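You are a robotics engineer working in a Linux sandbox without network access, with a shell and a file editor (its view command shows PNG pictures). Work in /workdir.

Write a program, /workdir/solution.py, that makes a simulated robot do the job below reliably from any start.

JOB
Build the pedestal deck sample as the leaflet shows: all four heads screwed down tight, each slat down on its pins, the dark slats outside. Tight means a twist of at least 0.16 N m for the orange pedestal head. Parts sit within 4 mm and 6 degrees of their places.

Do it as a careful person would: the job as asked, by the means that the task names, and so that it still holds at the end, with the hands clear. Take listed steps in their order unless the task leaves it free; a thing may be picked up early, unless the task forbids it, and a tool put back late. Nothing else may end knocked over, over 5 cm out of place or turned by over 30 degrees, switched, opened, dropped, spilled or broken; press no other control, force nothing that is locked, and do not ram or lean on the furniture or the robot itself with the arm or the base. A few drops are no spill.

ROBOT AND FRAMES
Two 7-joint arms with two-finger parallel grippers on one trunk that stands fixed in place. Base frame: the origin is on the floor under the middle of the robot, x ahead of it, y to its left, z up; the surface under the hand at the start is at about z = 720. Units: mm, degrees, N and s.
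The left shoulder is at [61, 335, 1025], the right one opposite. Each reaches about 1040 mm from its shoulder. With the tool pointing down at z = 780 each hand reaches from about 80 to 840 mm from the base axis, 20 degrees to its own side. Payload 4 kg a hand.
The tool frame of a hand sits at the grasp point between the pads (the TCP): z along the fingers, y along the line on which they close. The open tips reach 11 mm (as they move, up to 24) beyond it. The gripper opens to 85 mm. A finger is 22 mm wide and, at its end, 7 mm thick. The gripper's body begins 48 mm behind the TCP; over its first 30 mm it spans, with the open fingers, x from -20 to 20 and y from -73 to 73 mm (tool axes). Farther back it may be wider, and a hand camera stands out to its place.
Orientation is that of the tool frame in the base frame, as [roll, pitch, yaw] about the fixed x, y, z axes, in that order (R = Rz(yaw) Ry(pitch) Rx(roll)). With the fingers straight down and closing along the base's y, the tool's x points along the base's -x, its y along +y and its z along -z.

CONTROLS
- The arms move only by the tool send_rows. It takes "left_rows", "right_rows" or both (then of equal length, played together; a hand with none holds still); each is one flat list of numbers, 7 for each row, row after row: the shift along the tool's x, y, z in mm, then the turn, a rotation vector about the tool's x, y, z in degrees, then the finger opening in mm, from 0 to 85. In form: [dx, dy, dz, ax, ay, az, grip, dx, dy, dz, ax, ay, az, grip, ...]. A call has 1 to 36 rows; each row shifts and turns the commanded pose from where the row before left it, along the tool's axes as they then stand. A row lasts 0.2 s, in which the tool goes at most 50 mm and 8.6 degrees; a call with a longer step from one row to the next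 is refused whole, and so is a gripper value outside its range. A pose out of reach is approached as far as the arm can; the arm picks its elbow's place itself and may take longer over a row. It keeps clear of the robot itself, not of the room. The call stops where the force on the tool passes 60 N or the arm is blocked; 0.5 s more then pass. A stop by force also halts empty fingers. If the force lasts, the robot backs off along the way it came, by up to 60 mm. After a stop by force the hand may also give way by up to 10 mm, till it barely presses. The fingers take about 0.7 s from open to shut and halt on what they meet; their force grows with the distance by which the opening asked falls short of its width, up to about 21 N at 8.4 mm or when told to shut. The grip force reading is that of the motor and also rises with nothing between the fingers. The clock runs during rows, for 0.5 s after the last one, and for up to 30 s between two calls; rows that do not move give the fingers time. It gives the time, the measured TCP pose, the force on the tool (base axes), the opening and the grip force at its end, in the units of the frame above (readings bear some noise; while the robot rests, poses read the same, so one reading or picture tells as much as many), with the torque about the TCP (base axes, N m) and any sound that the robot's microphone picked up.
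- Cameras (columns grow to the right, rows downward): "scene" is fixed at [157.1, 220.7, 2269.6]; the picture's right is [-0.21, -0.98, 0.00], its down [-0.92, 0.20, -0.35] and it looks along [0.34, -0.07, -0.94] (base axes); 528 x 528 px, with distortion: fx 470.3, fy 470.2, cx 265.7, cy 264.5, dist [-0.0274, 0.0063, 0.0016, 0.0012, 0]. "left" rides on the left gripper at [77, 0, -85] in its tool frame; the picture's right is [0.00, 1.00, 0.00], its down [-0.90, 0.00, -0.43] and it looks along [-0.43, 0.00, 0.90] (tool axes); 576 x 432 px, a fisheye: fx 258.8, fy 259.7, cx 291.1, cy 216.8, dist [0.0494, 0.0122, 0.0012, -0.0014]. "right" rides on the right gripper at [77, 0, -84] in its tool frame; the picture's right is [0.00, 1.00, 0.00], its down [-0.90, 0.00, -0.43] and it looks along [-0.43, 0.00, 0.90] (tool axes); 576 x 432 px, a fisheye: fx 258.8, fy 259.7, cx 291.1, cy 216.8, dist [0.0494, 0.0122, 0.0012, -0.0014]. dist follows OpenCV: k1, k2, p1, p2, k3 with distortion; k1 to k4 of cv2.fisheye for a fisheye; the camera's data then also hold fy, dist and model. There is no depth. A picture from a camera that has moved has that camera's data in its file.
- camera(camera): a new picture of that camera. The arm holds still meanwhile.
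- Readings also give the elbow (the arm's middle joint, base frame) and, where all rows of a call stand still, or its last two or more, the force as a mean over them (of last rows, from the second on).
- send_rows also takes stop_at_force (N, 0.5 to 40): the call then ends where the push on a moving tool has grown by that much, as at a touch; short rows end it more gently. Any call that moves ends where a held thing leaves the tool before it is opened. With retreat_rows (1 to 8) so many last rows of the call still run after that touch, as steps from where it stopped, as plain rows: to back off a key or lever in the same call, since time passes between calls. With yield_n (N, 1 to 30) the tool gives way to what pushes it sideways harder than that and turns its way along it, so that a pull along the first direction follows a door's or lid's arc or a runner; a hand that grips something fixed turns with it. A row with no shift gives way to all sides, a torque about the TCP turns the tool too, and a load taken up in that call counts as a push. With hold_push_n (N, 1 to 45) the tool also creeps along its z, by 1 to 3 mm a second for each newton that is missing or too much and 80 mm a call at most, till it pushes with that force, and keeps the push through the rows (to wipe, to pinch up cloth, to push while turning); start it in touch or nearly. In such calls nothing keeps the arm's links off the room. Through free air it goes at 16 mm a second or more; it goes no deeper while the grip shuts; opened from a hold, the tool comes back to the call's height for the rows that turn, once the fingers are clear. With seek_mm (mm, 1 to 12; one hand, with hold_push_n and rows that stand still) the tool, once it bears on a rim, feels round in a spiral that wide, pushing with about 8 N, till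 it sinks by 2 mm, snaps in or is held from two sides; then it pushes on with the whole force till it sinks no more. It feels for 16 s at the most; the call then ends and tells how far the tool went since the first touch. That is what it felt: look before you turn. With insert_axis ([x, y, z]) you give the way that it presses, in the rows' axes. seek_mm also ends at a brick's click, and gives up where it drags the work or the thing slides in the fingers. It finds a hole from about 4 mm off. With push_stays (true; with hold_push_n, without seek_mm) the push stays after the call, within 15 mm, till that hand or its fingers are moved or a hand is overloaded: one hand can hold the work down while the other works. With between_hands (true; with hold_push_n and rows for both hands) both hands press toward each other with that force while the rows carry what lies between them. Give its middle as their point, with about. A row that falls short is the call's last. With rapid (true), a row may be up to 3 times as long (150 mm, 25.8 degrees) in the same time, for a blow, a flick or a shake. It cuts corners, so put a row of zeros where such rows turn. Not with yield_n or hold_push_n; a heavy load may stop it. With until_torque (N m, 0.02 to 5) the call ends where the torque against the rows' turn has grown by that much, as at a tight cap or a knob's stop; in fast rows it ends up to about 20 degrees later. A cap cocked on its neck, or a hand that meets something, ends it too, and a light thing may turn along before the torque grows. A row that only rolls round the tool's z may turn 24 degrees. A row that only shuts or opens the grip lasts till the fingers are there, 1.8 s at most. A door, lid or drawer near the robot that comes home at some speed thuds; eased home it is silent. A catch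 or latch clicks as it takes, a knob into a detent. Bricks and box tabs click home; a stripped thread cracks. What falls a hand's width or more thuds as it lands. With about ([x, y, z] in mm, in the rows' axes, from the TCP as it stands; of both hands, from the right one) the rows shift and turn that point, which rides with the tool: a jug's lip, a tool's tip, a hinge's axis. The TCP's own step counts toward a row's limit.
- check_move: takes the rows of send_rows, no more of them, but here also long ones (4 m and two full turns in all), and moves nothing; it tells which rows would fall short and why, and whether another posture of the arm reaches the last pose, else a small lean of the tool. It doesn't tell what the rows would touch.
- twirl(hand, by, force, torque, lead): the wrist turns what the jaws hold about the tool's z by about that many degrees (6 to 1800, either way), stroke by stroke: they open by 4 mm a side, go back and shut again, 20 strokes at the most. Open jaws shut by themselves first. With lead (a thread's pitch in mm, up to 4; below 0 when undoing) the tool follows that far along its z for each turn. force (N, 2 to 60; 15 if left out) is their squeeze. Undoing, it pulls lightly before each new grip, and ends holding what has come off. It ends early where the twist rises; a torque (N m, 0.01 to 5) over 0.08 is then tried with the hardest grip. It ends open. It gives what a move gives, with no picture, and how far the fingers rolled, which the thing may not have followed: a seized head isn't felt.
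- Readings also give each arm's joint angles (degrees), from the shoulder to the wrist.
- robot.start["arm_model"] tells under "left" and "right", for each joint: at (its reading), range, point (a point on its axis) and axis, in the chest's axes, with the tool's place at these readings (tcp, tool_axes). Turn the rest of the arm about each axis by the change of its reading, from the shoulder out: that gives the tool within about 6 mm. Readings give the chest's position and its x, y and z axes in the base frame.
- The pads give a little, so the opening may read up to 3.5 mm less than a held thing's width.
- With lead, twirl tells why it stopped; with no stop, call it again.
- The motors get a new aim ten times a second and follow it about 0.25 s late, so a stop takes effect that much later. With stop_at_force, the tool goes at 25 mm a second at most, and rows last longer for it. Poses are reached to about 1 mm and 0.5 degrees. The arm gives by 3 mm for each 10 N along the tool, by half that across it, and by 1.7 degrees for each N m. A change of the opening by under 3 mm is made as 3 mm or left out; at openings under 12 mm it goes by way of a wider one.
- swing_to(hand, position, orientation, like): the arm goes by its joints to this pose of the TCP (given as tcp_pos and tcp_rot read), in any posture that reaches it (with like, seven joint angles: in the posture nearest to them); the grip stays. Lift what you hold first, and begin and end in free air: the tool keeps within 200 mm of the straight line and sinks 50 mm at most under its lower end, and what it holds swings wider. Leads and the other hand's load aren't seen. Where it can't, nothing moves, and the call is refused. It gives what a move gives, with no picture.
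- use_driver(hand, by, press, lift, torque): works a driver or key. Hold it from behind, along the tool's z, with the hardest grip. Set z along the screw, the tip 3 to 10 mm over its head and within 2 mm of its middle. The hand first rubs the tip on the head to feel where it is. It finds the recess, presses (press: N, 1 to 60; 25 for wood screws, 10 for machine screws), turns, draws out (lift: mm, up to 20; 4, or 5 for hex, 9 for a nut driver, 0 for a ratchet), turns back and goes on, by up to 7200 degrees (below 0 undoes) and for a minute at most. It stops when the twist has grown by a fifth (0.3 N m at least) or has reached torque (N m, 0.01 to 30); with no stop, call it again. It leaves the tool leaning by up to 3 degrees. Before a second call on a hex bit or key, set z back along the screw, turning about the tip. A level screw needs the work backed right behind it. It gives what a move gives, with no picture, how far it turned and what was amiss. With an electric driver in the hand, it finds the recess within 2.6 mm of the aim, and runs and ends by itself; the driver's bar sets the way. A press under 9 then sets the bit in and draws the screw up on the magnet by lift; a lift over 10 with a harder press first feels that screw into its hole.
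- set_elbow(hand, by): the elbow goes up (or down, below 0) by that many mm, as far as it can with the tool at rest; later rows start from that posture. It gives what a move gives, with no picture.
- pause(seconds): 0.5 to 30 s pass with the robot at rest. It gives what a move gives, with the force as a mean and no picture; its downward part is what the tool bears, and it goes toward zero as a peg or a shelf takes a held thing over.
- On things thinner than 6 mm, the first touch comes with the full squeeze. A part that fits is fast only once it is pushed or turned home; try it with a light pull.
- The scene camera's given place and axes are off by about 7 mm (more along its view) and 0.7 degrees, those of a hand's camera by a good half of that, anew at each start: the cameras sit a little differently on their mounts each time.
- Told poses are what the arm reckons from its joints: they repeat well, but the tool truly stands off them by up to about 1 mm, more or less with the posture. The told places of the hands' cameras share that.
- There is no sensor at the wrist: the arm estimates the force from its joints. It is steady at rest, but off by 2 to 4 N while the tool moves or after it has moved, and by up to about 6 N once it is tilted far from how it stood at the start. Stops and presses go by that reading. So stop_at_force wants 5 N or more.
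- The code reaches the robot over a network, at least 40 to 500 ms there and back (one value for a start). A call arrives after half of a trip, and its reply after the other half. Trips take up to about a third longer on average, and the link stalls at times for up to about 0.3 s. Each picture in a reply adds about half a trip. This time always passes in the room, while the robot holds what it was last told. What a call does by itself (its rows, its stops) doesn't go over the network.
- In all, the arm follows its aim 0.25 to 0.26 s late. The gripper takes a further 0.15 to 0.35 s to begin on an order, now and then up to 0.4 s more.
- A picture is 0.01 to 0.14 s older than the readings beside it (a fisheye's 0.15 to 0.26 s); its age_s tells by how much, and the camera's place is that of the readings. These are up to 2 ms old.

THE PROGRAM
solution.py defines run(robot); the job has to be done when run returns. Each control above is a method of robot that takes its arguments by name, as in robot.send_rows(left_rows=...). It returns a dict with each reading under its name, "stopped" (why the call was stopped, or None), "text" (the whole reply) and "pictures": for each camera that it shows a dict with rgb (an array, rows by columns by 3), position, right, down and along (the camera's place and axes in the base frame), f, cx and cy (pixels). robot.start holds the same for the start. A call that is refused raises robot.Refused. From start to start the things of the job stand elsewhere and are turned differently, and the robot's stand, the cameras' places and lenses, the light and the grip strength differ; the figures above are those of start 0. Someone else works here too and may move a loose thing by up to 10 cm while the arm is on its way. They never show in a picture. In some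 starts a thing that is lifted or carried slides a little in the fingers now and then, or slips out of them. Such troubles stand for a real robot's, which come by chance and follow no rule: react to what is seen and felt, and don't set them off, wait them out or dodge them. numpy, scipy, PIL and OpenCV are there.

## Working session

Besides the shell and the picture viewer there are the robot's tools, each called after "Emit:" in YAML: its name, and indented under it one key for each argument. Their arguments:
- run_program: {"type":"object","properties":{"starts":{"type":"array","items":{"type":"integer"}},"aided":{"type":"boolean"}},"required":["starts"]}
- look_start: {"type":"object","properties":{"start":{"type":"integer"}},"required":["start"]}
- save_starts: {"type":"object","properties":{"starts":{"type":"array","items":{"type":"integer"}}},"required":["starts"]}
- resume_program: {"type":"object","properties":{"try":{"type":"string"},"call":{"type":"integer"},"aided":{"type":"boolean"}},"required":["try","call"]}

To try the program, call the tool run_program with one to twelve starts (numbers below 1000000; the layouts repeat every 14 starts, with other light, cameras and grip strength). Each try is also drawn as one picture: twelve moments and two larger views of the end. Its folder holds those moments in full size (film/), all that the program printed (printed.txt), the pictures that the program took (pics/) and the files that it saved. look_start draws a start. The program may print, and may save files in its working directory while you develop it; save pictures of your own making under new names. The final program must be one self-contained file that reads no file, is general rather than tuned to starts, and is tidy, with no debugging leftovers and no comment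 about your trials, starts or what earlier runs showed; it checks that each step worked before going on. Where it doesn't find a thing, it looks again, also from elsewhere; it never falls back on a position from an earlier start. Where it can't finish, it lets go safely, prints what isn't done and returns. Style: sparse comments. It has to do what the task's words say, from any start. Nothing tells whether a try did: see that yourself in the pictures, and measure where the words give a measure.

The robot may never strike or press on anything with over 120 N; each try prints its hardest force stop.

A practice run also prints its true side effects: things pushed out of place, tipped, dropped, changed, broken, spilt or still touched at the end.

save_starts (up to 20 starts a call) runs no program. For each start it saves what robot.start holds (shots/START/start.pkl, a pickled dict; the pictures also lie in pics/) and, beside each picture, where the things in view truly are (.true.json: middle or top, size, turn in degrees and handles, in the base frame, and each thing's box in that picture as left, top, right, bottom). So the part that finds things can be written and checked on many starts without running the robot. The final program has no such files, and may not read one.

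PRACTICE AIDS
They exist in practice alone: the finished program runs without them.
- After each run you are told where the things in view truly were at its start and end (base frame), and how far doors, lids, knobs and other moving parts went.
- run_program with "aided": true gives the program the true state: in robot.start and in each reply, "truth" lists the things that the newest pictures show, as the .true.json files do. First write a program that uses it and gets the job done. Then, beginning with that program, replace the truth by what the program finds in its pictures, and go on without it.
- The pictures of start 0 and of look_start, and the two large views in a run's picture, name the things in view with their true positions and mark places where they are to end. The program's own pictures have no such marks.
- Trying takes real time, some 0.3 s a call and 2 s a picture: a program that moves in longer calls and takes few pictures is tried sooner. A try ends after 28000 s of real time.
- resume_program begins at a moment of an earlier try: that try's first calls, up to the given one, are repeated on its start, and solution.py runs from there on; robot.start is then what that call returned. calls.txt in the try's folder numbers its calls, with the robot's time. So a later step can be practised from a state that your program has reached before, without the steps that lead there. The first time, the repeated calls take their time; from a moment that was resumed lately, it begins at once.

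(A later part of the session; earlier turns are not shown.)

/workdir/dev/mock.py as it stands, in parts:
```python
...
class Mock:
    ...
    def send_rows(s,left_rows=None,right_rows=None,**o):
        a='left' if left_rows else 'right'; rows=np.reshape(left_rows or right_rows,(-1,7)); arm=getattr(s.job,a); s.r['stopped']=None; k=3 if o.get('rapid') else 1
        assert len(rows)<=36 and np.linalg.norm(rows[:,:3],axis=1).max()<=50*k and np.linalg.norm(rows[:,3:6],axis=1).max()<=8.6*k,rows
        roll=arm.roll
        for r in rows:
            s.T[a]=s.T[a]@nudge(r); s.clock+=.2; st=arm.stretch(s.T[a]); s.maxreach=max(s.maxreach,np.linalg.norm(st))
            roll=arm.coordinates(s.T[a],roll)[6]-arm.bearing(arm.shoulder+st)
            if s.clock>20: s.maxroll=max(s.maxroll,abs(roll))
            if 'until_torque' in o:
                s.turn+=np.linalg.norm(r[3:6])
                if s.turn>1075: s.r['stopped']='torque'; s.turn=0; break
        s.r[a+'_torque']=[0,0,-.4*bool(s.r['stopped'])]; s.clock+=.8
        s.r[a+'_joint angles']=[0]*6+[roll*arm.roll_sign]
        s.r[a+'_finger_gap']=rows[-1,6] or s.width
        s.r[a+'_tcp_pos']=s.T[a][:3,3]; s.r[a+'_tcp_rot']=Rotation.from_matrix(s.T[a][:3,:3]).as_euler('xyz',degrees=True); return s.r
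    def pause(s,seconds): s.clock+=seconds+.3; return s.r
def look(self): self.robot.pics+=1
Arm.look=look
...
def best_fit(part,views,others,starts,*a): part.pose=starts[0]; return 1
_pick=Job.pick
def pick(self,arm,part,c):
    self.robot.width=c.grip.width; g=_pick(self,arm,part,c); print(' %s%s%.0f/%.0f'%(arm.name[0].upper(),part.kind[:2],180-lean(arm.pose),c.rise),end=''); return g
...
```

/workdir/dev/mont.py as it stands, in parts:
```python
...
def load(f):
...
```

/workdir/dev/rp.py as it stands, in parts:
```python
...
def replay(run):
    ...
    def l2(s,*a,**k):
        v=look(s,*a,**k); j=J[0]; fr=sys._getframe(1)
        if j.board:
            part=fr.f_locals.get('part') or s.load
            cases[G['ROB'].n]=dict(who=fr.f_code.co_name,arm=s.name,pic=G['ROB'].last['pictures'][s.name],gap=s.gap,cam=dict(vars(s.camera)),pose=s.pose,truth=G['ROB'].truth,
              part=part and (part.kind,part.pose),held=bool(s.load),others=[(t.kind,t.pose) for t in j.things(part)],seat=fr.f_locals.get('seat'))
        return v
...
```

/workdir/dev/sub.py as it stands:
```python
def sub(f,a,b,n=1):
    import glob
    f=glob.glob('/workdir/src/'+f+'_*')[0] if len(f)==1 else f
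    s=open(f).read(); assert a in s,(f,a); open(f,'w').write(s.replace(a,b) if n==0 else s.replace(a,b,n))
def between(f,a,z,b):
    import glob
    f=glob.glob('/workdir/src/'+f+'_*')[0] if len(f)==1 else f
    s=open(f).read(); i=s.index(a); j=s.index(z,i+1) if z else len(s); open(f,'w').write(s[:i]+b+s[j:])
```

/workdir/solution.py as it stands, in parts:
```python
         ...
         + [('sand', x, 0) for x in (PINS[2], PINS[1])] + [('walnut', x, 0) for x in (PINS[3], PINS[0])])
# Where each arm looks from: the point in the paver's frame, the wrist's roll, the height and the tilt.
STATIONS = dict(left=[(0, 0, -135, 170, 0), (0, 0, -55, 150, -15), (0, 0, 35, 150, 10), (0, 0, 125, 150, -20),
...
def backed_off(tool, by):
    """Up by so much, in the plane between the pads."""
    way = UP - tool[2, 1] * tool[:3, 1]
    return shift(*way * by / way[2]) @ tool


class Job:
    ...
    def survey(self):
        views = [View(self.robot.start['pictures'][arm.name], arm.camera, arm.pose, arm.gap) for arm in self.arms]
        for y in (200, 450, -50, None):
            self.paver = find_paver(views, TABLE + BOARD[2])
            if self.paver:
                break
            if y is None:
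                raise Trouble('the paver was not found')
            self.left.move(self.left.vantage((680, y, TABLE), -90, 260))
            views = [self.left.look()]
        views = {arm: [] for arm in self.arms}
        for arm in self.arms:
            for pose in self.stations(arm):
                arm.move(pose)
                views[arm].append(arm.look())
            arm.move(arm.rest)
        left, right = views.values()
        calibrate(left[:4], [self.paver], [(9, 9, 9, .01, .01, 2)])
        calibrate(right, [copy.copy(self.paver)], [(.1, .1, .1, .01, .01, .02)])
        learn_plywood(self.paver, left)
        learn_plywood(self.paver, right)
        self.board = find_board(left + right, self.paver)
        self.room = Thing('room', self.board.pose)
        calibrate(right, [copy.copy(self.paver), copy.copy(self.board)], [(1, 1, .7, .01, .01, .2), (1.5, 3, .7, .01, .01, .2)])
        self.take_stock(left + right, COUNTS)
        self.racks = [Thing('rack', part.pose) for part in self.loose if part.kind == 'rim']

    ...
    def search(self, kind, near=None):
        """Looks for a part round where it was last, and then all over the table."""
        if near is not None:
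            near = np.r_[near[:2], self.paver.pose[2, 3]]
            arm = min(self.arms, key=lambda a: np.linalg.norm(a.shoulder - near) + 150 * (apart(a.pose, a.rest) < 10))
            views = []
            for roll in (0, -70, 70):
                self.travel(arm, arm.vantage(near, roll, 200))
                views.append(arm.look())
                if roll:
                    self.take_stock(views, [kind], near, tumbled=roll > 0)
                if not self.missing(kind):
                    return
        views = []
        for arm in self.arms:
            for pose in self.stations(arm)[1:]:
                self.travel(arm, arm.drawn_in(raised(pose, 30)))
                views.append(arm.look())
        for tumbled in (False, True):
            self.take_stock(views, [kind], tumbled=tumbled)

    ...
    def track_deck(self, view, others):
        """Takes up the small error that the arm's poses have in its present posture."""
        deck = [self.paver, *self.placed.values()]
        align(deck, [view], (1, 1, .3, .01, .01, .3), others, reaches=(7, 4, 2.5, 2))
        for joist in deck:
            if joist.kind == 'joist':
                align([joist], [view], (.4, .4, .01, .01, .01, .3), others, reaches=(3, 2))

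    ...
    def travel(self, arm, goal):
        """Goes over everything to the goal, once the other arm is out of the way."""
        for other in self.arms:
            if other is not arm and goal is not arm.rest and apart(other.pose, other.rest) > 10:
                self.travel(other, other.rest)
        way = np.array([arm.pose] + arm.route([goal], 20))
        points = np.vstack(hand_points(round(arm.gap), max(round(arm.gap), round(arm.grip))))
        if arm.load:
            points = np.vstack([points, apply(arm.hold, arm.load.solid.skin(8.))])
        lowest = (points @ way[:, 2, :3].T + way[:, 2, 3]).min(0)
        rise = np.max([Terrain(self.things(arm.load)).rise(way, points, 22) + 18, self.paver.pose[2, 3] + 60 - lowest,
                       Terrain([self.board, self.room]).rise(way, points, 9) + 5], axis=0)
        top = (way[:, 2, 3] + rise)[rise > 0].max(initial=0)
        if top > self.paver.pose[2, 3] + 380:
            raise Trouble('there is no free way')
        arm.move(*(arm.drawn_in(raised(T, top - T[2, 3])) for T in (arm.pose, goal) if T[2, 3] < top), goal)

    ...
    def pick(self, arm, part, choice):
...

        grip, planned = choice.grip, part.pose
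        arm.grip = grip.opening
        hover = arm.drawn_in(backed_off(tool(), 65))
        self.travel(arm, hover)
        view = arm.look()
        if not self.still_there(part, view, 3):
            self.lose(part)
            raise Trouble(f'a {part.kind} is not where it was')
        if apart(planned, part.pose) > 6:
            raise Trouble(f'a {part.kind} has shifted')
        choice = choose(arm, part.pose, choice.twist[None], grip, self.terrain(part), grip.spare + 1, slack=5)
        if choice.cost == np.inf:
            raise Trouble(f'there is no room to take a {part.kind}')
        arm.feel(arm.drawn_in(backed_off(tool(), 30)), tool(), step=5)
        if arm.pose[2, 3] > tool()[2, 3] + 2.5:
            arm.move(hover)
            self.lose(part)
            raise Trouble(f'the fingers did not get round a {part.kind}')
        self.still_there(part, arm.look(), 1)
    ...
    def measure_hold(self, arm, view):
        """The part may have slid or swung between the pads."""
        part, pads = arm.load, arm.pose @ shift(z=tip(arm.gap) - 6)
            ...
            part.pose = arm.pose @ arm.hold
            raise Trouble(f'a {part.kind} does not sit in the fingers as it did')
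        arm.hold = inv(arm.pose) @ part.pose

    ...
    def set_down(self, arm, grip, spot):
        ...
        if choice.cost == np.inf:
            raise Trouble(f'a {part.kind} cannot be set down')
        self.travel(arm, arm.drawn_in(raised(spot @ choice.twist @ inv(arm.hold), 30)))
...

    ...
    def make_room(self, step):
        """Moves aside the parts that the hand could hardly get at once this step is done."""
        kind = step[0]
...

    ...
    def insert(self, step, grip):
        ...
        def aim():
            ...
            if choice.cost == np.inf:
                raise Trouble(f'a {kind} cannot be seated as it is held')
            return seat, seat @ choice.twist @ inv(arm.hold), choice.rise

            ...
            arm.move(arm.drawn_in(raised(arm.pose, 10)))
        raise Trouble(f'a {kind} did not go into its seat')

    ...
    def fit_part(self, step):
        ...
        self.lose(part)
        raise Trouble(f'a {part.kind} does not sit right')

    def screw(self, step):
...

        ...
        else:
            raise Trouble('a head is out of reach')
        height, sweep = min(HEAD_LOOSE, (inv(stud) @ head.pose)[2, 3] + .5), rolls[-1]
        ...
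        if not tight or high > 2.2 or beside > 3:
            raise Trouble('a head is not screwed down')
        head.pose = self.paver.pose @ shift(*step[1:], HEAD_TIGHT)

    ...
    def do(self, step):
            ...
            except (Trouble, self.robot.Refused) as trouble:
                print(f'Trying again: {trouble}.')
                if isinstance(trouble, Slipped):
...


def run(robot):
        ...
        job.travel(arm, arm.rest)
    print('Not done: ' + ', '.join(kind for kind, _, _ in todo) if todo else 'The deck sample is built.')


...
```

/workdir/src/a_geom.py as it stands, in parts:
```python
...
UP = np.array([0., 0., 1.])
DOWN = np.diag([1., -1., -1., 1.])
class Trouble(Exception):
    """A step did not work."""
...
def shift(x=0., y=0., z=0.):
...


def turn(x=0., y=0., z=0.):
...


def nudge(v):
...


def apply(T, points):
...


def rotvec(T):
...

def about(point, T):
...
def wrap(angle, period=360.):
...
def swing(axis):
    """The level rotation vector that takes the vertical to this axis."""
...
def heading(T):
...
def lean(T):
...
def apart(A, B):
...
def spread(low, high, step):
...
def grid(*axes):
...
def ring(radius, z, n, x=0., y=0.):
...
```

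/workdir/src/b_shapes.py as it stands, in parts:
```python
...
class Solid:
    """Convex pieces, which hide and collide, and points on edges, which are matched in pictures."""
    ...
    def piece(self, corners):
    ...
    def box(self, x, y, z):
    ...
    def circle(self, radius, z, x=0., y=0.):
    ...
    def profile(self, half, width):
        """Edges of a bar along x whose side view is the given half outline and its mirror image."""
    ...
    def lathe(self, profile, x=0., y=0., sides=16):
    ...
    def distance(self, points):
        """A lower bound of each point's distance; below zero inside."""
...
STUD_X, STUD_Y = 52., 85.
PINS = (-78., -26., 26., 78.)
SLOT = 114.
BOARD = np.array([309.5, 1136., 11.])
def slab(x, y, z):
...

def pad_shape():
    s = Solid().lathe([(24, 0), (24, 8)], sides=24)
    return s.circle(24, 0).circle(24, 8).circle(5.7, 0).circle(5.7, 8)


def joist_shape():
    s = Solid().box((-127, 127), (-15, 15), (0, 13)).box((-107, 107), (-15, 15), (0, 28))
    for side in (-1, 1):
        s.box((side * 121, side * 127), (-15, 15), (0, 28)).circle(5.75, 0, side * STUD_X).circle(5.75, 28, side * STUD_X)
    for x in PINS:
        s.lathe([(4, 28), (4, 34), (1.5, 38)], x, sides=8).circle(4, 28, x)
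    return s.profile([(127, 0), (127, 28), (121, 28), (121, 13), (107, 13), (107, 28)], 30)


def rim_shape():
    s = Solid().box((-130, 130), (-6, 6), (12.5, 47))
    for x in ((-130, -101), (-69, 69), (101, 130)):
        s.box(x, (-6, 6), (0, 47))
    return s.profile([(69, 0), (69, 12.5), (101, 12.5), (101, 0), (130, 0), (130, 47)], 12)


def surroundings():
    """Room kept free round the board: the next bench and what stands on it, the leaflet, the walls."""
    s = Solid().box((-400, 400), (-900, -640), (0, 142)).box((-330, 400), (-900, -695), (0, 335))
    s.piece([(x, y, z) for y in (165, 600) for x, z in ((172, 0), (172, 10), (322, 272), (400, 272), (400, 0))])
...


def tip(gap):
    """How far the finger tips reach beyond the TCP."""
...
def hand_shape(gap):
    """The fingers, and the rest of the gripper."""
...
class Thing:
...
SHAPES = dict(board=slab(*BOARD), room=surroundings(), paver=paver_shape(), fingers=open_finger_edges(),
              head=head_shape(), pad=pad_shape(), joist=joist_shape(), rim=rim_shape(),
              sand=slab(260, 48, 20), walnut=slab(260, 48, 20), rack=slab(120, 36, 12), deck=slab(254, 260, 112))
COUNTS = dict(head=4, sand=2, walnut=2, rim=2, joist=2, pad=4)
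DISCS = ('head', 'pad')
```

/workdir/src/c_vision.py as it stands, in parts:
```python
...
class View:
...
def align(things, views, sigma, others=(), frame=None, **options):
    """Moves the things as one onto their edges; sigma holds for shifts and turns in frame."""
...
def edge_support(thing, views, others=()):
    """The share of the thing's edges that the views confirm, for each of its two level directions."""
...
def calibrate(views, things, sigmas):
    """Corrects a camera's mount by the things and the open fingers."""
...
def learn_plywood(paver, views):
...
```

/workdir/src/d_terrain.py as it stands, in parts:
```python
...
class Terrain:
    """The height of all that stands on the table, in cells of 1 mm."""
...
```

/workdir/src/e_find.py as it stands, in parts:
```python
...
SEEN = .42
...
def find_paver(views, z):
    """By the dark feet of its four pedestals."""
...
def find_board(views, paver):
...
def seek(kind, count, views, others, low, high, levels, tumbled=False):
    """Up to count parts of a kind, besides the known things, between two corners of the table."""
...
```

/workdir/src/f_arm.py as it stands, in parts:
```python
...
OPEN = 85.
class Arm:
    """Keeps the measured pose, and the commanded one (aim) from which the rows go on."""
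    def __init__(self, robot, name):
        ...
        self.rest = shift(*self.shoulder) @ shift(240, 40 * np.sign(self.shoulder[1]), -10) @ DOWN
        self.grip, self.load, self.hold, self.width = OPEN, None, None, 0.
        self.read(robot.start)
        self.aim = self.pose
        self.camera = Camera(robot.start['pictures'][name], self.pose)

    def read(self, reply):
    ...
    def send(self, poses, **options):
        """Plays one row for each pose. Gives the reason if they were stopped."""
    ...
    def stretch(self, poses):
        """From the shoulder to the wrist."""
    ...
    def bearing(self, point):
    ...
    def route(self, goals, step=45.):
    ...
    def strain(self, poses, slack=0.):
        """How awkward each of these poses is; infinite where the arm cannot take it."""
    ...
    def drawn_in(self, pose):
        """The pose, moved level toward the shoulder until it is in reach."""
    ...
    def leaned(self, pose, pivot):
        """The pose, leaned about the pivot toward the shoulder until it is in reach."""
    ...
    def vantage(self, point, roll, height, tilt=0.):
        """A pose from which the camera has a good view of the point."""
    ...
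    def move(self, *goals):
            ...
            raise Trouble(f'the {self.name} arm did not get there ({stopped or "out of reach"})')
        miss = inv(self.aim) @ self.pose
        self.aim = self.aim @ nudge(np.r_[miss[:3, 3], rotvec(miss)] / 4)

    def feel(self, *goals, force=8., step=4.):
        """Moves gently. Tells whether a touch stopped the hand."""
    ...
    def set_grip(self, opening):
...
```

```bash
cd /workdir; cp -r src dev/old/src_013; python3 - <<'E'
exec(open('dev/sub.py').read())
between('b','def pad_shape():','def surroundings','''def pad_shape():
    s = Solid().lathe([(23.9, 0), (23.9, 7.6)], sides=24)
    return s.circle(23.9, 0).circle(23.9, 7.6).circle(5.6, 0).circle(5.6, 7.6)


def joist_shape():
    s, top = Solid().box((-127, 127), (-15, 15), (0, 13)), 27.6
    for x in ((-127, -121), (-107, 107), (121, 127)):
        s.box(x, (-15, 15), (0, top))
    for x, z in grid((-STUD_X, STUD_X), (0, top)):
        s.circle(5.9, z, x)
    for x in PINS:
        s.lathe([(4, top), (4, 34), (1.5, 38)], x, sides=8).circle(4, top, x)
    return s.profile([(127, 0), (127, top), (121, top), (121, 13), (107, 13), (107, top)], 30)


def rim_shape():
    s = Solid().box((-129.5, 129.5), (-5.8, 5.8), (12.5, 46.8))
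    for x in ((-129.5, -101), (-69, 69), (101, 129.5)):
        s.box(x, (-5.8, 5.8), (0, 46.8))
    return s.profile([(69, 0), (69, 12.5), (101, 12.5), (101, 0), (129.5, 0), (129.5, 46.8)], 11.6)


''')
sub('b',"sand=slab(260, 48, 20), walnut=slab(260, 48, 20), rack=slab(120, 36, 12), deck=slab(254, 260, 112))",
 "sand=slab(259, 47, 19.5), walnut=slab(259.4, 47.6, 19.5),\n              rack=slab(120, 36, 12), deck=slab(254, 260, 112))")
sub('b',"DISCS = ('head', 'pad')\n","DISCS, SLATS = ('head', 'pad'), ('sand', 'walnut')\n# Width and height without the pins.\nSECTIONS = dict(head=(53, 30), pad=(48, 8), joist=(30, 28), rim=(12, 47), sand=(48, 20), walnut=(48, 20))\n")
sub('f',"        self.grip, self.load, self.hold, self.width = OPEN, None, None, 0.\n","        self.grip, self.load, self.hold, self.width = OPEN, None, None, 0.\n        self.failed_picks = []\n")
sub('f',"""        miss = inv(self.aim) @ self.pose
        self.aim = self.aim @ nudge(np.r_[miss[:3, 3], rotvec(miss)] / 4)
""","""        self.take_up_drift(.25)

    def take_up_drift(self, share):
        miss = inv(self.aim) @ self.pose
        self.aim = self.aim @ nudge(np.r_[miss[:3, 3], rotvec(miss)] * share)
""")
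sub('f',"""    def look(self):""","""    def grasp(self, part, grip):
        \"\"\"Shuts the fingers, which centres the part between them. Tells whether they hold it.\"\"\"
        self.set_grip(0)
        if not -5 < self.gap - grip.width < 3:
            return False
        pads = shift(z=tip(grip.width) - 8)
        miss = inv(self.pose @ pads) @ part.pose @ grip.pose @ pads
        slide = shift(miss[0, 3], 0, miss[2, 3]) @ turn(y=rotvec(miss)[1])
        self.load, self.hold, self.width = part, pads @ slide @ inv(grip.pose @ pads), self.gap
        return True

    def look(self):""")
E
cat > src/g_plan.py <<'E'

# ---------------------------------------------------------------- choosing grips

# A grip: the tool's pose in the part's frame, the part's width there, the opening, and how far it may sit higher.
Grip = collections.namedtuple('Grip', 'pose width opening spare cost')
# One way to have a grip: how the part is turned for it, and how far the hand is raised to be clear.
Choice = collections.namedtuple('Choice', 'cost grip twist rise', defaults=(np.inf, None, None, 0.))
Relay = collections.namedtuple('Relay', 'cost arm part pick spot', defaults=(np.inf, None, None, None, None))
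# From how far over its seat a part may be let go, and from how far over it the seat guides it.
DROP = dict(head=3., pad=6., joist=6., rim=4., sand=14., walnut=14.)
ENTRY = dict(head=9., pad=21., joist=13., rim=15., sand=10., walnut=10.)
TILTS = np.arange(-30, 53, 7.5)


def jaws(width, place, tilts, depth, spare, cost=0., aside=0.):
    """Grips with the finger tips so deep beyond a place on the part, opened wide or narrowly."""
    return [Grip(place @ DOWN @ turn(y=tilt) @ shift(aside, 0, depth - tip(width)), width, width + play, spare, cost + extra)
            for tilt in tilts for play, extra in ((16, 0), (7, .8))]


@functools.lru_cache(None)
def grips(kind):
    """Grips from above. Rims and slats are held off their middle, so that the camera sees one end."""
    if kind == 'head':
        return jaws(53, shift(z=16), TILTS, 10, 8)
    if kind == 'pad':
        return [grip for x in (-5, 0, 5) for grip in jaws(48, shift(z=4), TILTS, 4.5, 5, abs(x) / 25, x)]
    if kind == 'joist':
        return [grip for x in (-14, 0, 14) for grip in jaws(30, shift(x, 0, 16), TILTS[1:-1], 10, 12, abs(x) / 8)]
    if kind == 'rim':
        return [grip for x in (30, 0) for grip in jaws(12, shift(x, 0, 36), TILTS[1:-2], 11, 10, (30 - x) / 20)]
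    deep = [grip for x in (30, 0, -30) for grip in jaws(48, shift(x, 0, 12), TILTS[1:-1], 9, 9, (30 - x) / 20)]
    return deep + jaws(48, shift(28, 0, 16), [0], 3.5, 1, .5)


@functools.lru_cache(None)
def odd_grips(kind):
    """Grips that only serve to get a fallen part up again."""
    width, height = SECTIONS[kind]
    if kind in DISCS:
        return jaws(width, shift(z=height / 2), range(60, 330, 10), 10, 8)
    found = []
    for roll, x in grid((0, 90, 180, 270), (-52, 0, 52) if kind == 'joist' else (-55, -30, 0, 30, 55)):
        across, along = (height, width) if roll % 180 else (width, height)
        depth = min(along - 2, 22) / 2
        place = shift(x, 0, height / 2) @ turn(x=roll) @ shift(z=along / 2 - depth)
        if roll or abs(x) > 30:
            found += jaws(across, place, (-20, 0, 20, 40), depth, depth + 1, abs(x) / 50 + .3 * (x < 0))
    return found


def quarter(grip):
    """From which side a bar is held: 0 from above, 2 from below."""
    return round(np.arctan2(grip.pose[1, 2], -grip.pose[2, 2]) * 2 / np.pi) % 4


@functools.lru_cache(None)
def hand_points(width, opening):
    """Points on the fingers and on the rest of the hand, over their way from one gap to another."""
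    shapes = [hand_shape(gap) for gap in sorted({width, (width + opening) // 2, opening})]
    fingers = np.vstack([shape[0].skin(4.) for shape in shapes])
    mounts = Solid().box((55, 100), (-20, 20), (-125, -75)).box((-65, -40), (-25, 25), (-160, -95))
    mounts.box((0, 95), (-48, 48), (-175, -145)).piece(np.vstack([ring(42, -100, 8), ring(60, -330, 8)]))
    return fingers[fingers[:, 2] > -8], np.vstack([shapes[-1][1].skin(12.), mounts.skin(18.)])


def cheapest(options):
    return min(options, key=lambda option: option.cost, default=Choice())


@functools.lru_cache(None)
def twists(kind, purpose='pick'):
    """The turns of a part that do as well as none, with their costs.

    Rims and slats may lean as they enter their seats, which brings the far ones into reach.
    A disc may be set down on its edge and tips flat; a bar may be set down on any side.
    """
    (width, height), leans = SECTIONS[kind], [(np.eye(4), 0)]
    if purpose == 'seat' and kind in ('rim', *SLATS):
        leans = [(about((0, 0, 14 * (kind == 'rim')), turn(x=a)), abs(a) / 2) for a in range(-19, 20)]
    elif purpose == 'rest' and kind in DISCS:
        leans = [(about((np.sign(a) * width / 2, 0, 0), turn(y=a)), abs(a) / 10) for a in range(-40, 41, 10)]
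        leans += [(shift(z=width / 2) @ turn(y=a) @ shift(z=-height / 2), 5) for a in (-88, 88)]
    elif purpose == 'rest':
        leans = [(shift(z=(width if a % 180 else height) / 2) @ turn(x=a) @ shift(z=-height / 2), 0)
                 for a in range(0, 360, 90)]
    yaws = range(0, 360, 15 if kind in DISCS else 180)
    return tuple(map(np.array, zip(*((turn(z=yaw) @ pose, cost) for yaw in yaws for pose, cost in leans))))


def choose(arm, pose, ways, grip, terrain, spare, slack=0.):
    """The best of these twists for an arm to have this grip on a part at this pose."""
    turns, costs = ways
    tools = pose @ turns @ grip.pose

    def unlike(other):
        return (3 - np.einsum('ij,nij->n', other[:3, :3], tools[:, :3, :3])).clip(0)

    costs = costs + grip.cost + arm.strain(tools, slack) + unlike(arm.pose) ** .25 * (.8 if arm.load else .1)
    for failed in arm.failed_picks:
        costs += 4 * np.exp(-5 * unlike(failed) - ((tools[:, :3, 3] - failed[:3, 3]) ** 2).sum(1) / 600)
    able = np.isfinite(costs)
    if not able.any():
        return Choice()
    tools, (fingers, body) = tools[able], hand_points(grip.width, grip.opening)
    rise = np.maximum(terrain.rise(tools, fingers, 1) + .7, terrain.rise(tools, body, 9) + 5).clip(min=0)
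    tight = terrain.rise(tools, fingers, 5) > rise + 2
    costs = np.where(rise <= spare, costs[able] + 2 * (rise / spare) ** 2 + tight, np.inf)
    best = costs.argmin()
    return Choice(costs[best], grip, turns[able][best], rise[best])


def choose_pick(arm, kind, pose, terrain, onward):
    """The best pick, where onward lists the grips that will do, each with the cost of what follows."""
    best = Choice()
    for extra, grip in sorted(onward, key=lambda item: item[0]):
        if extra + grip.cost < best.cost:
            choice = choose(arm, pose, twists(kind), grip, terrain, grip.spare)
            best = cheapest([best, choice._replace(cost=choice.cost + extra)])
    return best


def landing(kind, spot, twist):
    """Where a part comes to rest that is let go in this way."""
    return spot if kind in DISCS and lean(twist) < 60 else spot @ twist


def free_spots(kind, board, terrain, arms, start):
    """Clear places on the board for a part, with their costs, the handiest for these arms first."""
    cells = grid(*(spread(35 - size / 2, size / 2 - 35, 18) for size in BOARD[:2]), [BOARD[2]])
    yaws = (0,) if kind in DISCS else (0, 60, 90, 120)
    spots = np.array([board.pose @ shift(*cell) @ turn(z=yaw) for cell in cells for yaw in yaws])
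    skin = SHAPES['head' if kind in DISCS else 'walnut'].skin(8.)
    room = [terrain.rise(spots, skin[skin[:, 2] < 1], margin) < .5 for margin in (9, 25)]
    edge = (BOARD[:2] / 2 - np.abs((inv(board.pose) @ spots)[:, :2, 3])).min(1)
    costs = np.linalg.norm(spots[:, :3, 3] - start, axis=1) / 300 + 1.5 * ~room[1] + np.maximum(0, 80 - edge) / 50
    for arm in arms:
        costs += np.maximum(0, np.linalg.norm((spots[:, :3, 3] - arm.shoulder)[:, :2], axis=1) - 700) / 70
    costs[~room[0]] = np.inf
    for _ in range(12):
        best = costs.argmin()
        if costs[best] < np.inf:
            yield costs[best], spots[best]
        alike = (np.abs(spots - spots[best]) * [100, 100, 100, 1]).max((1, 2)) < 40
        costs[alike] = np.inf

E
cat > src/h_job.py <<'E'

# ---------------------------------------------------------------- the job

TABLE = 720.
LEAD = 4.
STALL_TORQUE = .34
# Heights of the parts' undersides over that of the paver.
HEAD_LOOSE, HEAD_TIGHT, PAD_SEAT, JOIST_SEAT = 37., 25., 55., 63.
STUDS = [(x, y) for x in (STUD_X, -STUD_X) for y in (STUD_Y, -STUD_Y)]
STEPS = ([('head', x, y) for x, y in STUDS] + [('pad', x, y) for x, y in STUDS]
         + [('joist', 0, y) for y in (STUD_Y, -STUD_Y)] + [('rim', x, 0) for x in (SLOT, -SLOT)]
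         + [('sand', x, 0) for x in (PINS[2], PINS[1])] + [('walnut', x, 0) for x in (PINS[3], PINS[0])])
# Where each arm looks from: the point in the paver's frame, the wrist's roll, the height and the tilt.
STATIONS = dict(left=[(0, 0, -135, 170, 0), (0, 0, -55, 150, -15), (0, 0, 35, 150, 10), (0, 0, 125, 150, -20),
                      (-15, 330, 80, 210, 0), (-15, 490, 0, 190, 0)],
                right=[(-20, -430, 150, 210, 0), (0, -450, 70, 200, 0), (40, -430, -10, 200, 0),
                       (-40, -460, -90, 200, 0), (-20, -210, -100, 180, 0), (-40, -120, -25, 170, 0)])


def raised(pose, by):
    return shift(z=by) @ pose


def backed_off(tool, by):
    """Up by so much, in the plane between the pads."""
    way = UP - tool[2, 1] * tool[:3, 1]
    return shift(*way * by / way[2]) @ tool


class Job:
    def __init__(self, robot):
        self.robot = robot
        self.arms = self.left, self.right = Arm(robot, 'left'), Arm(robot, 'right')
        self.board = self.paver = self.room = None
        self.loose, self.placed, self.lost, self.racks, self.strays = [], {}, [], [], []

    # ------------------------------------------------------------ what is where

    def things(self, but=None):
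        return [thing for thing in [self.board, self.paver, *self.placed.values(), *self.loose] if thing is not but]

    def terrain(self, but=None):
        return Terrain(self.things(but) + self.racks + [self.room])

    def seat(self, step):
        kind, x, y = step
        if kind in ('head', 'pad', 'joist'):
            return self.paver.pose @ shift(x, y, dict(head=HEAD_LOOSE, pad=PAD_SEAT, joist=JOIST_SEAT)[kind])
        a, b = (apply(self.placed['joist', 0, side].pose, (x, 0, 0)) for side in (-STUD_Y, STUD_Y))
        z = self.paver.pose[2, 3] + JOIST_SEAT + (.5 if kind == 'rim' else 28)
        return shift(*(a + b)[:2] / 2, z) @ turn(z=np.degrees(np.arctan2(*(b - a)[1::-1])))

    def survey(self):
        views = [View(self.robot.start['pictures'][arm.name], arm.camera, arm.pose, arm.gap) for arm in self.arms]
        for y in (200, 450, -50, None):
            self.paver = find_paver(views, TABLE + BOARD[2])
            if self.paver:
                break
            if y is None:
                raise Trouble('the paver was not found')
            self.left.move(self.left.vantage((680, y, TABLE), -90, 260))
            views = [self.left.look()]
        views = {arm: [] for arm in self.arms}
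        for arm in self.arms:
            for pose in self.stations(arm):
                arm.move(pose)
                views[arm].append(arm.look())
            arm.move(arm.rest)
        left, right = views.values()
        calibrate(left[:4], [self.paver], [(9, 9, 9, .01, .01, 2)])
        calibrate(right, [copy.copy(self.paver)], [(.1, .1, .1, .01, .01, .02)])
        learn_plywood(self.paver, left)
        learn_plywood(self.paver, right)
        self.board = find_board(left + right, self.paver)
        self.room = Thing('room', self.board.pose)
        calibrate(right, [copy.copy(self.paver), copy.copy(self.board)],
                  [(1, 1, .7, .01, .01, .2), (1.5, 3, .7, .01, .01, .2)])
        for kind in COUNTS:
            self.take_stock(left + right, kind)
        self.racks = [Thing('rack', part.pose) for part in self.loose if part.kind == 'rim']

    def stations(self, arm):
        return [arm.vantage(apply(self.paver.pose, (x, y, 0)), *way) for x, y, *way in STATIONS[arm.name]]

    def missing(self, kind):
        return COUNTS[kind] - sum(thing.kind == kind for thing in self.things())

    def take_stock(self, views, kind, near=None, tumbled=False):
        corners = apply(self.board.pose, self.board.solid.corners)
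        low, high = corners.min(0) - 120, corners.max(0) + (220, 80, 0)
        if near is not None:
            low, high = (near + side * (190 if kind in DISCS else 290) for side in (-1, 1))
        levels = self.paver.pose[2, 3] + np.array([-11, 0, 14, 30, 48, 66, 92, 112] if tumbled else [0])
        if self.missing(kind):
            found = seek(kind, self.missing(kind), views, self.things(), low, high, levels, tumbled)
            self.loose += found
            self.strays += found * tumbled

    def look_from(self, arm, poses):
        views, arm.grip = [], OPEN
        for pose in poses:
            self.travel(arm, pose)
            views.append(arm.look())
        return views

    def search(self, kind, near=None):
        """Looks for a part round where it was last, and then all over the table."""
        views = []
        if near is not None:
            near = np.r_[near[:2], self.paver.pose[2, 3]]
            arm = min(self.arms, key=lambda a: np.linalg.norm(a.shoulder - near) + 150 * (apart(a.pose, a.rest) < 10))
            views = self.look_from(arm, [arm.vantage(near, roll, 190 if kind in DISCS else 230) for roll in (-85, 0, 85)])
            if np.linalg.norm(near - self.paver.pose[:3, 3]) < 260:
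                self.find_deck(views)
            self.take_stock(views, kind, near, True)
        if self.missing(kind):
            for arm in self.arms:
                views += self.look_from(arm, [arm.drawn_in(raised(pose, 30)) for pose in self.stations(arm)[1:]])
            self.take_stock(views, kind, None, True)

    def lose(self, part):
        self.loose = [other for other in self.loose if other is not part]
        self.lost.append(part)

    def find_deck(self, views):
        """The deck stands loose, so a falling part may have shoved it."""
        deck = [self.paver, *self.placed.values()]
        align(deck, views, (4, 4, .2, .01, .01, 1.5), self.things())
        if edge_support(self.paver, views, self.things()).max() < .3 and (paver := find_paver(views, self.paver.pose[2, 3])):
            change = paver.pose @ inv(self.paver.pose)
            change[2, 3] = 0
            for thing in deck:
                thing.pose = change @ thing.pose
            align(deck, views, (4, 4, .2, .01, .01, 1.5), self.things())

    def track_deck(self, view, others):
        """Takes up the small error that the arm's poses have in its present posture."""
        deck = [self.paver, *self.placed.values()]
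        align(deck, [view], (1, 1, .3, .01, .01, .3), others, reaches=(7, 4, 2.5, 2))
        for joist in deck:
            if joist.kind == 'joist':
                align([joist], [view], (.4, .4, .01, .01, .01, .3), others, reaches=(3, 2))

    # ------------------------------------------------------------ moving parts

    def travel(self, arm, goal):
        """Goes over everything to the goal, once the other arm is out of the way."""
        for other in self.arms:
            if other is not arm and goal is not arm.rest and apart(other.pose, other.rest) > 10:
                self.travel(other, other.rest)
        way = np.array([arm.pose] + arm.route([goal], 20))
        points = np.vstack(hand_points(round(arm.gap), max(round(arm.gap), round(arm.grip))))
        if arm.load:
            points = np.vstack([points, apply(arm.hold, arm.load.solid.skin(8.))])
        lowest = (points @ way[:, 2, :3].T + way[:, 2, 3]).min(0)
        rise = np.max([Terrain(self.things(arm.load)).rise(way, points, 22) + 18, self.paver.pose[2, 3] + 60 - lowest,
                       Terrain([self.board, self.room]).rise(way, points, 9) + 5], axis=0)
        top = (way[:, 2, 3] + rise)[rise > 0].max(initial=0)
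        if top > self.paver.pose[2, 3] + 380:
            raise Trouble('there is no free way')
        arm.move(*(arm.drawn_in(raised(T, top - T[2, 3])) for T in (arm.pose, goal) if T[2, 3] < top), goal)

    def still_there(self, part, view, sigma):
        before, tilt = part.pose, 2 if lean(part.pose) > 2.5 else .3
        sigmas = sigma, sigma, .5, tilt, tilt, sigma / 2
        if best_fit(part, [view], self.things(part), [before], sigmas, shift(*part.middle)) < SEEN:
            part.pose = before
            return False
        return True

    def pick(self, arm, part, choice):
        grip, planned, upright = choice.grip, part.pose @ choice.twist, (np.eye(4)[None], 0)
        part.pose, arm.grip = planned, grip.opening
        arm.failed_picks.append(planned @ grip.pose)
        hover = arm.drawn_in(backed_off(raised(planned @ grip.pose, choice.rise), 65))
        self.travel(arm, hover)
        if not self.still_there(part, arm.look(), 3):
            self.lose(part)
            raise Trouble(f'a {part.kind} is not where it was')
        arm.failed_picks.pop()
        choice = choose(arm, part.pose, upright, grip, self.terrain(part), grip.spare + 1, slack=5)
        if apart(planned, part.pose) > 6 or choice.cost == np.inf:
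            raise Trouble(f'a {part.kind} lies otherwise than it seemed')
        tool = raised(part.pose @ grip.pose, choice.rise)
        arm.feel(arm.drawn_in(backed_off(tool, 30)), tool, step=5)
        if arm.pose[2, 3] < tool[2, 3] + 2.5:
            self.still_there(part, arm.look(), 1)
            if arm.grasp(part, grip):
                arm.feel(arm.drawn_in(raised(arm.pose, 16)), force=15, step=5)
                return grip
        arm.failed_picks.append(tool)
        self.lose(part)
        self.let_go(arm, grip.opening)
        raise Trouble(f'the fingers did not get round a {part.kind}')

    def measure_hold(self, arm, view):
        """The part may have slid or swung between the pads."""
        part, pads = arm.load, arm.pose @ shift(z=tip(arm.gap) - 6)
        slides = sorted(grid((0, -9, 9, -18, 18), (0, 8), (0, -9, 9, -20, 20)).tolist(), key=np.linalg.norm)
        starts = [pads @ shift(x, 0, z) @ turn(y=pitch) @ inv(pads) @ part.pose for x, z, pitch in slides]
        if best_fit(part, [view], [], starts, (4, .6, 2, .7, 4, .5), pads) < SEEN:
            part.pose = arm.pose @ arm.hold
            raise Trouble(f'a {part.kind} does not sit in the fingers as it did')
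        arm.hold = inv(arm.pose) @ part.pose

    def let_go(self, arm, opening, aside=(0, 0, 0)):
        arm.load = None
        arm.set_grip(opening)
        clear = shift(*aside) @ arm.pose
        if np.linalg.norm(aside) > 1:
            clear = arm.leaned(clear, clear[:3, 3])
            arm.feel(clear, step=2)
        arm.move(*(arm.drawn_in(backed_off(clear, by)) for by in (12, 28, 55)))

    def set_down(self, arm, grip, spot):
        part, terrain = arm.load, self.terrain(arm.load)

        def aim():
            choice = choose(arm, spot, twists(part.kind, 'rest'), grip._replace(pose=inv(arm.hold)), terrain, 8, 3)
            if choice.cost == np.inf:
                raise Trouble(f'a {part.kind} cannot be set down')
            return spot @ choice.twist @ inv(arm.hold), choice

        self.travel(arm, arm.drawn_in(raised(aim()[0], 30)))
        self.measure_hold(arm, arm.look())
        tool, choice = aim()
        self.travel(arm, arm.drawn_in(raised(tool, 30))) if lean(inv(tool) @ arm.pose) > 15 else None
        if not arm.feel(arm.drawn_in(raised(tool, 22)), raised(tool, choice.rise + 3), step=5):
            arm.feel(raised(tool, choice.rise - 1), force=6, step=1.5)
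        self.let_go(arm, grip.opening)
        part.pose = landing(part.kind, spot, choice.twist)

    def spots(self, part, arms):
        """Free spots clear of the finished deck, and the terrain as it will be then."""
        later = Terrain(self.things(part) + self.racks + [self.room, Thing('deck', self.paver.pose)])
        return free_spots(part.kind, self.board, later, arms, part.middle), later

    def plan_relay(self, part, taker, onward, limit=np.inf):
        """The best way for either arm to move the part to where the taker gets one of the onward grips on it."""
        kind, terrain, best = part.kind, self.terrain(part), Relay(limit)
        least = min(cost for cost, _ in onward)
        for arm in self.arms:
            picks = [choose(arm, part.pose, twists(kind), grip, terrain, grip.spare)
                     for grip in grips(kind) + odd_grips(kind) * (part in self.strays)]
            picks = sorted((pick for pick in picks if pick.cost < np.inf), key=lambda pick: pick.cost)
            spots, later = self.spots(part, {arm, taker})
            for (extra, spot), pick in itertools.product(spots, picks[:30 if part in self.strays else 8]):
                cost = 1 + extra / 2 + pick.cost
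                if cost + least < best.cost:
                    place = choose(arm, spot, twists(kind, 'rest'), pick.grip, terrain, 6)
                    cost += place.cost
                    if cost + least < best.cost:
                        then = choose_pick(taker, kind, landing(kind, spot, place.twist), later, onward)
                        best = cheapest([best, Relay(cost + min(then.cost, least + 15), arm, part, pick, spot)])
        return best

    def relay(self, plan):
        self.set_down(plan.arm, self.pick(plan.arm, plan.part, plan.pick), plan.spot)

    def obtain(self, arm, parts, onward):
        """Gets one of the parts into this hand, by way of free spots if it cannot be taken straight."""
        good = min(cost for cost, _ in onward) + 3
        for _ in range(4):
            picks = {part: choose_pick(arm, part.kind, part.pose, self.terrain(part), onward) for part in parts}
            part = min(parts, key=lambda p: picks[p].cost)
            plans = [self.plan_relay(p, arm, onward, picks[part].cost) for p in parts if picks[part].cost > good]
            plan = cheapest(plans)
            if plan.cost < picks[part].cost:
                self.relay(plan)
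                parts, good = [plan.part], good + 20
            elif picks[part].cost < np.inf:
                return self.pick(arm, part, picks[part])
            else:
                break
        self.lose(part)
        raise Trouble(f'no way was found to take a {part.kind}')

    def hand_over(self, given, onward):
        """Passes a bar from the right hand to the left, which takes it a quarter turn nearer to its top."""
        giver, taker, part = self.right, self.left, self.right.load
        place = shift(*apply(self.board.pose, (-40, -270, 120))) @ turn(x=45 - 90 * quarter(given))
        self.travel(giver, place @ shift(z=-SECTIONS[part.kind][1] / 2) @ inv(giver.hold))
        self.measure_hold(giver, giver.look())
        hand = cKDTree(apply(giver.pose, np.vstack(hand_points(given.width, given.opening))))
        choice = cheapest(Choice(cost + grip.cost + taker.strain(tool[None])[0], grip) for cost, grip in onward
                          for tool in [part.pose @ grip.pose] if quarter(grip) == quarter(given) - 1
                          and hand.query(apply(tool, np.vstack(hand_points(grip.width, grip.opening))))[0].min() > 15)
        if choice.cost == np.inf:
            raise Trouble(f'a {part.kind} cannot be handed over')
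        grip = choice.grip
        tool, taker.grip = part.pose @ grip.pose, grip.opening
        taker.move(tool @ shift(z=-110), tool @ shift(z=-45))
        if taker.feel(tool, step=5) or not taker.grasp(part, grip):
            giver, given = taker, grip
        giver.load = None
        giver.set_grip(given.opening)
        giver.move(giver.pose @ shift(z=-20), giver.pose @ shift(z=-110), giver.rest)
        if not taker.load:
            raise Trouble(f'a {part.kind} was not handed over')
        return grip

    def fetch(self, step):
        """Gets a part for this step into the left hand, the right way up."""
        kind, seat = step[0], self.seat(step)
        parts = [part for part in self.loose if part.kind == kind]
        parts = [part for part in parts if part in self.strays] or parts
        part, terrain = parts[0], self.terrain(parts[0])
        onward = [(choose(self.left, seat, twists(kind, 'seat'), grip, terrain, DROP[kind]).cost, grip)
                  for grip in grips(kind)]
        if min(cost for cost, _ in onward) == np.inf:
            raise Trouble(f'the seat of a {kind} is out of reach')
        if kind in DISCS or part.pose[2, 2] > abs(part.pose[2, 1]):
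            return self.obtain(self.left, parts, onward)
        while True:
            sides = [(3 * quarter(grip), grip) for grip in odd_grips(kind)
                     if quarter(grip) in (1, 2) and apply(grip.pose, (0, 0, 15))[0] < -25]
            given = self.obtain(self.right, [part], sides)
            if quarter(given) == 1:
                return self.hand_over(given, onward)
            grip = self.hand_over(given, [(abs(grip.pose[0, 2]) * 9, grip) for grip in odd_grips(kind)])
            self.set_down(self.left, grip, self.handy_spot(self.left, grip)[0])

    def handy_spot(self, arm, grip):
        """Where what the hand holds can be set down best, and how."""
        part, terrain = arm.load, self.terrain(arm.load)
        options = [(extra, spot, choose(arm, spot, twists(part.kind, 'rest'), grip, terrain, 6))
                   for extra, spot in self.spots(part, {arm, self.left})[0]]
        if all(choice.cost == np.inf for _, _, choice in options):
            raise Trouble(f'there is no place to set a {part.kind} down')
        return min(options, key=lambda option: option[0] + option[2].cost)[1:]

    def make_room(self, step):
        """Moves aside the parts that the hand could hardly get at once this step is done."""
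        kind = step[0]
        deck, coming = Thing('deck', self.paver.pose), Thing(kind, self.seat(step))
        for part in list(self.loose):
            alone = part.kind == kind and sum(other.kind == kind for other in self.loose) == 1
            if not alone and part not in self.strays and deck.solid.distance(apply(inv(deck.pose), [part.middle])) < 110:
                others, any_grip = self.things(part) + [self.room], [(0, grip) for grip in grips(part.kind)]
                now, then = (choose_pick(self.left, part.kind, part.pose, Terrain(others + more), any_grip).cost
                             for more in ([], [coming]))
                if then > now + 1.6 and (plan := self.plan_relay(part, self.left, any_grip)).arm:
                    self.relay(plan)

    # ------------------------------------------------------------ fitting parts

    def insert(self, step, grip):
        arm, part, kind = self.left, self.left.load, step[0]
        terrain = self.terrain(part)

        def aim():
            seat = self.seat(step)
            choice = choose(arm, seat, twists(kind, 'seat'), grip._replace(pose=inv(arm.hold)), terrain, DROP[kind] + 1, 3)
            if choice.cost == np.inf:
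                raise Trouble(f'a {kind} cannot be seated as it is held')
            return seat, seat @ choice.twist @ inv(arm.hold), choice.rise

        seat, tool, rise = aim()
        self.travel(arm, arm.drawn_in(raised(tool, ENTRY[kind] + 22)))
        for dx, dy in ((0, 0), (0, 0), (0, 1.2), (0, -1.2), (1.2, 0), (-1.2, 0), (0, 2.2), (0, -2.2)):
            for _ in range(3):
                view = arm.look()
                self.measure_hold(arm, view)
                self.track_deck(view, self.things())
                before, (seat, tool, rise) = tool, aim()
                arm.feel(arm.drawn_in(raised(tool, ENTRY[kind] + 8)), step=5)
                if apart(before, tool) < 2.5 and np.linalg.norm(rotvec(inv(before) @ tool)) < 3:
                    break
            tool = raised(shift(*seat[:3, :3] @ (dx, dy, 0)) @ tool, rise + .5)
            arm.feel(arm.drawn_in(raised(tool, max(ENTRY[kind] + 3 - rise, 0))), tool, force=6, step=2)
            if part.pose[2, 3] - seat[2, 3] < max(ENTRY[kind] - 3.5, rise + 2):
                pads = apply(arm.pose, (0, 0, tip(arm.gap) - 8))
                upright = about(apply(part.pose, (0, 0, 14)), turn(*-swing(part.pose[:3, 2])))
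                return self.let_go(arm, grip.opening, (apply(upright, pads) - pads) * [1, 1, 0] * (kind == 'rim'))
            arm.move(arm.drawn_in(raised(arm.pose, 10)))
        raise Trouble(f'a {kind} did not go into its seat')

    def inspect(self, part, seat, heights=(0, 5, 11)):
        """Gives how far the part is seen to stand over its seat and beside it."""
        arm = self.left
        if part.kind in ('joist', 'rim'):
            side = arm.pose[:3, 1] * [1, 1, 0]
            side *= -np.sign(side @ arm.stretch(arm.pose))
            arm.move(arm.drawn_in(shift(*side * (70 + side @ (seat[:3, 3] - arm.pose[:3, 3]))) @ arm.pose))
        view, others, before = arm.look(), self.things(part), self.paver.pose
        part.pose = seat
        self.track_deck(view, others + [part])
        seat = self.paver.pose @ inv(before) @ seat
        sigma = (1.5, 1, 3, 3, 2, 1) if len(heights) > 1 else (2, 1, .3, .2, .2, 1)
        if best_fit(part, [view], others, [seat @ shift(z=z) for z in heights], sigma) < SEEN:
            return np.inf, np.inf
        spots = np.zeros((1, 3)) if part.kind in DISCS else grid((-STUD_Y, STUD_Y), [0], [0])
        moves = apply(inv(seat) @ part.pose, spots) - spots
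        return moves[:, 2].max() + 9 * (lean(part.pose) > 5), np.abs(moves[:, :2]).max()

    def press(self, part, seat):
        """Pushes on the part's middle with the finger tips. Gives how far it is felt to stand over its seat."""
        arm, top = self.left, apply(seat, (0, 0, SECTIONS[part.kind][1]))
        arm.grip = 28 if part.kind in DISCS else 0 if part.kind == 'rim' else 14
        twist = arm.bearing(top) + wrap(heading(seat) - arm.bearing(top), 180) * (part.kind not in DISCS)
        tool = arm.leaned(shift(*top) @ turn(z=twist) @ DOWN @ shift(z=-tip(arm.grip)), top)
        self.travel(arm, arm.drawn_in(raised(tool, 35)))
        arm.move(raised(tool, 20))
        touched = arm.feel(raised(tool, -10), force=9, step=2)
        high = apply(arm.pose, hand_shape(arm.grip)[0].corners)[:, 2].min() - top[2]
        arm.grip = 70
        arm.move(arm.drawn_in(raised(tool, 50)))
        return high if touched else np.inf

    def seated(self, part, step):
        """Checks by eye, and by a push where that leaves doubt; the gaps of the deck hide a slat's height."""
        high, beside = (np.inf, 0) if part.kind in SLATS else self.inspect(part, self.seat(step))
        if high > 2.2 and beside < 5:
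            high = self.press(part, self.seat(step))
            if high < 2.2:
                _, beside = self.inspect(part, self.seat(step), heights=[0])
        return high < 2.2 and beside < 3.5

    def fit_part(self, step):
        for part in self.loose:
            if part.kind == step[0] and apart(part.pose, self.seat(step)) < 7 and lean(part.pose) < 12:
                break
        else:
            grip = self.fetch(step)
            part = self.left.load
            self.insert(step, grip)
        if not self.seated(part, step):
            self.lose(part)
            raise Trouble(f'a {part.kind} does not sit right')
        self.loose.remove(part)
        self.placed[step] = part

    def screw(self, step):
        """Turns a head down stroke by stroke, slowly at the end, until it stalls the wrist twice over."""
        arm, head, stud = self.left, self.placed[step], self.paver.pose @ shift(*step[1:])
        facing = shift(*stud[:3, 3]) @ turn(z=arm.bearing(stud[:3, 3]))

        def tool(roll, height):
            return facing @ turn(z=roll) @ shift(z=max(height, HEAD_TIGHT) + 17) @ DOWN @ turn(y=tilt) @ shift(z=-10)

        def rolled():
            side = (inv(facing) @ arm.aim)[:3, 1]
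            return np.degrees(np.arctan2(side[0], -side[1]))

        for tilt in range(0, 32, 2):
            rolls = [roll for roll in range(0, 101, 20) if np.isfinite(arm.strain(tool(roll, HEAD_TIGHT)[None])[0])]
            if len(rolls) > 3:
                break
        else:
            raise Trouble('a head is out of reach')
        height, sweep, stalls = min(HEAD_LOOSE, (inv(stud) @ head.pose)[2, 3] + .5), rolls[-1], 0
        arm.grip = 68
        self.travel(arm, arm.drawn_in(raised(tool(sweep, height), 65)))
        blocked = arm.feel(arm.drawn_in(raised(tool(sweep, height), 30)), tool(sweep, height), step=5)
        while not blocked and stalls < 2 and height > HEAD_TIGHT - 1.2 * LEAD:
            if rolled() < 25 - sweep:
                arm.set_grip(68)
                arm.take_up_drift(.6)
                arm.send([tool(roll, height) for roll in np.r_[np.arange(rolled(), sweep, 8.), sweep, sweep]])
            arm.set_grip(0)
            if abs(arm.gap - 52) > 4:
                break
            roll, free = rolled(), (height - HEAD_TIGHT) / LEAD * 360 - 70
            angles = spread(0, min(free, roll + sweep), 7) if free > 25 else spread(0, roll + sweep, 3.5)
            stroke = [tool(roll - angle, height - angle / 360 * LEAD) for angle in angles + angles[0]]
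            stopped = arm.send(stroke, until_torque=STALL_TORQUE)
            turned = roll - rolled()
            height -= turned / 360 * LEAD
            stalls = stalls + 1 if stopped and turned < 6 else 0
            if stopped:
                arm.set_grip(68)
        self.let_go(arm, 68)
        high, beside = self.inspect(head, stud @ shift(z=HEAD_TIGHT))
        if beside > 3:
            del self.placed[step]
            self.lose(head)
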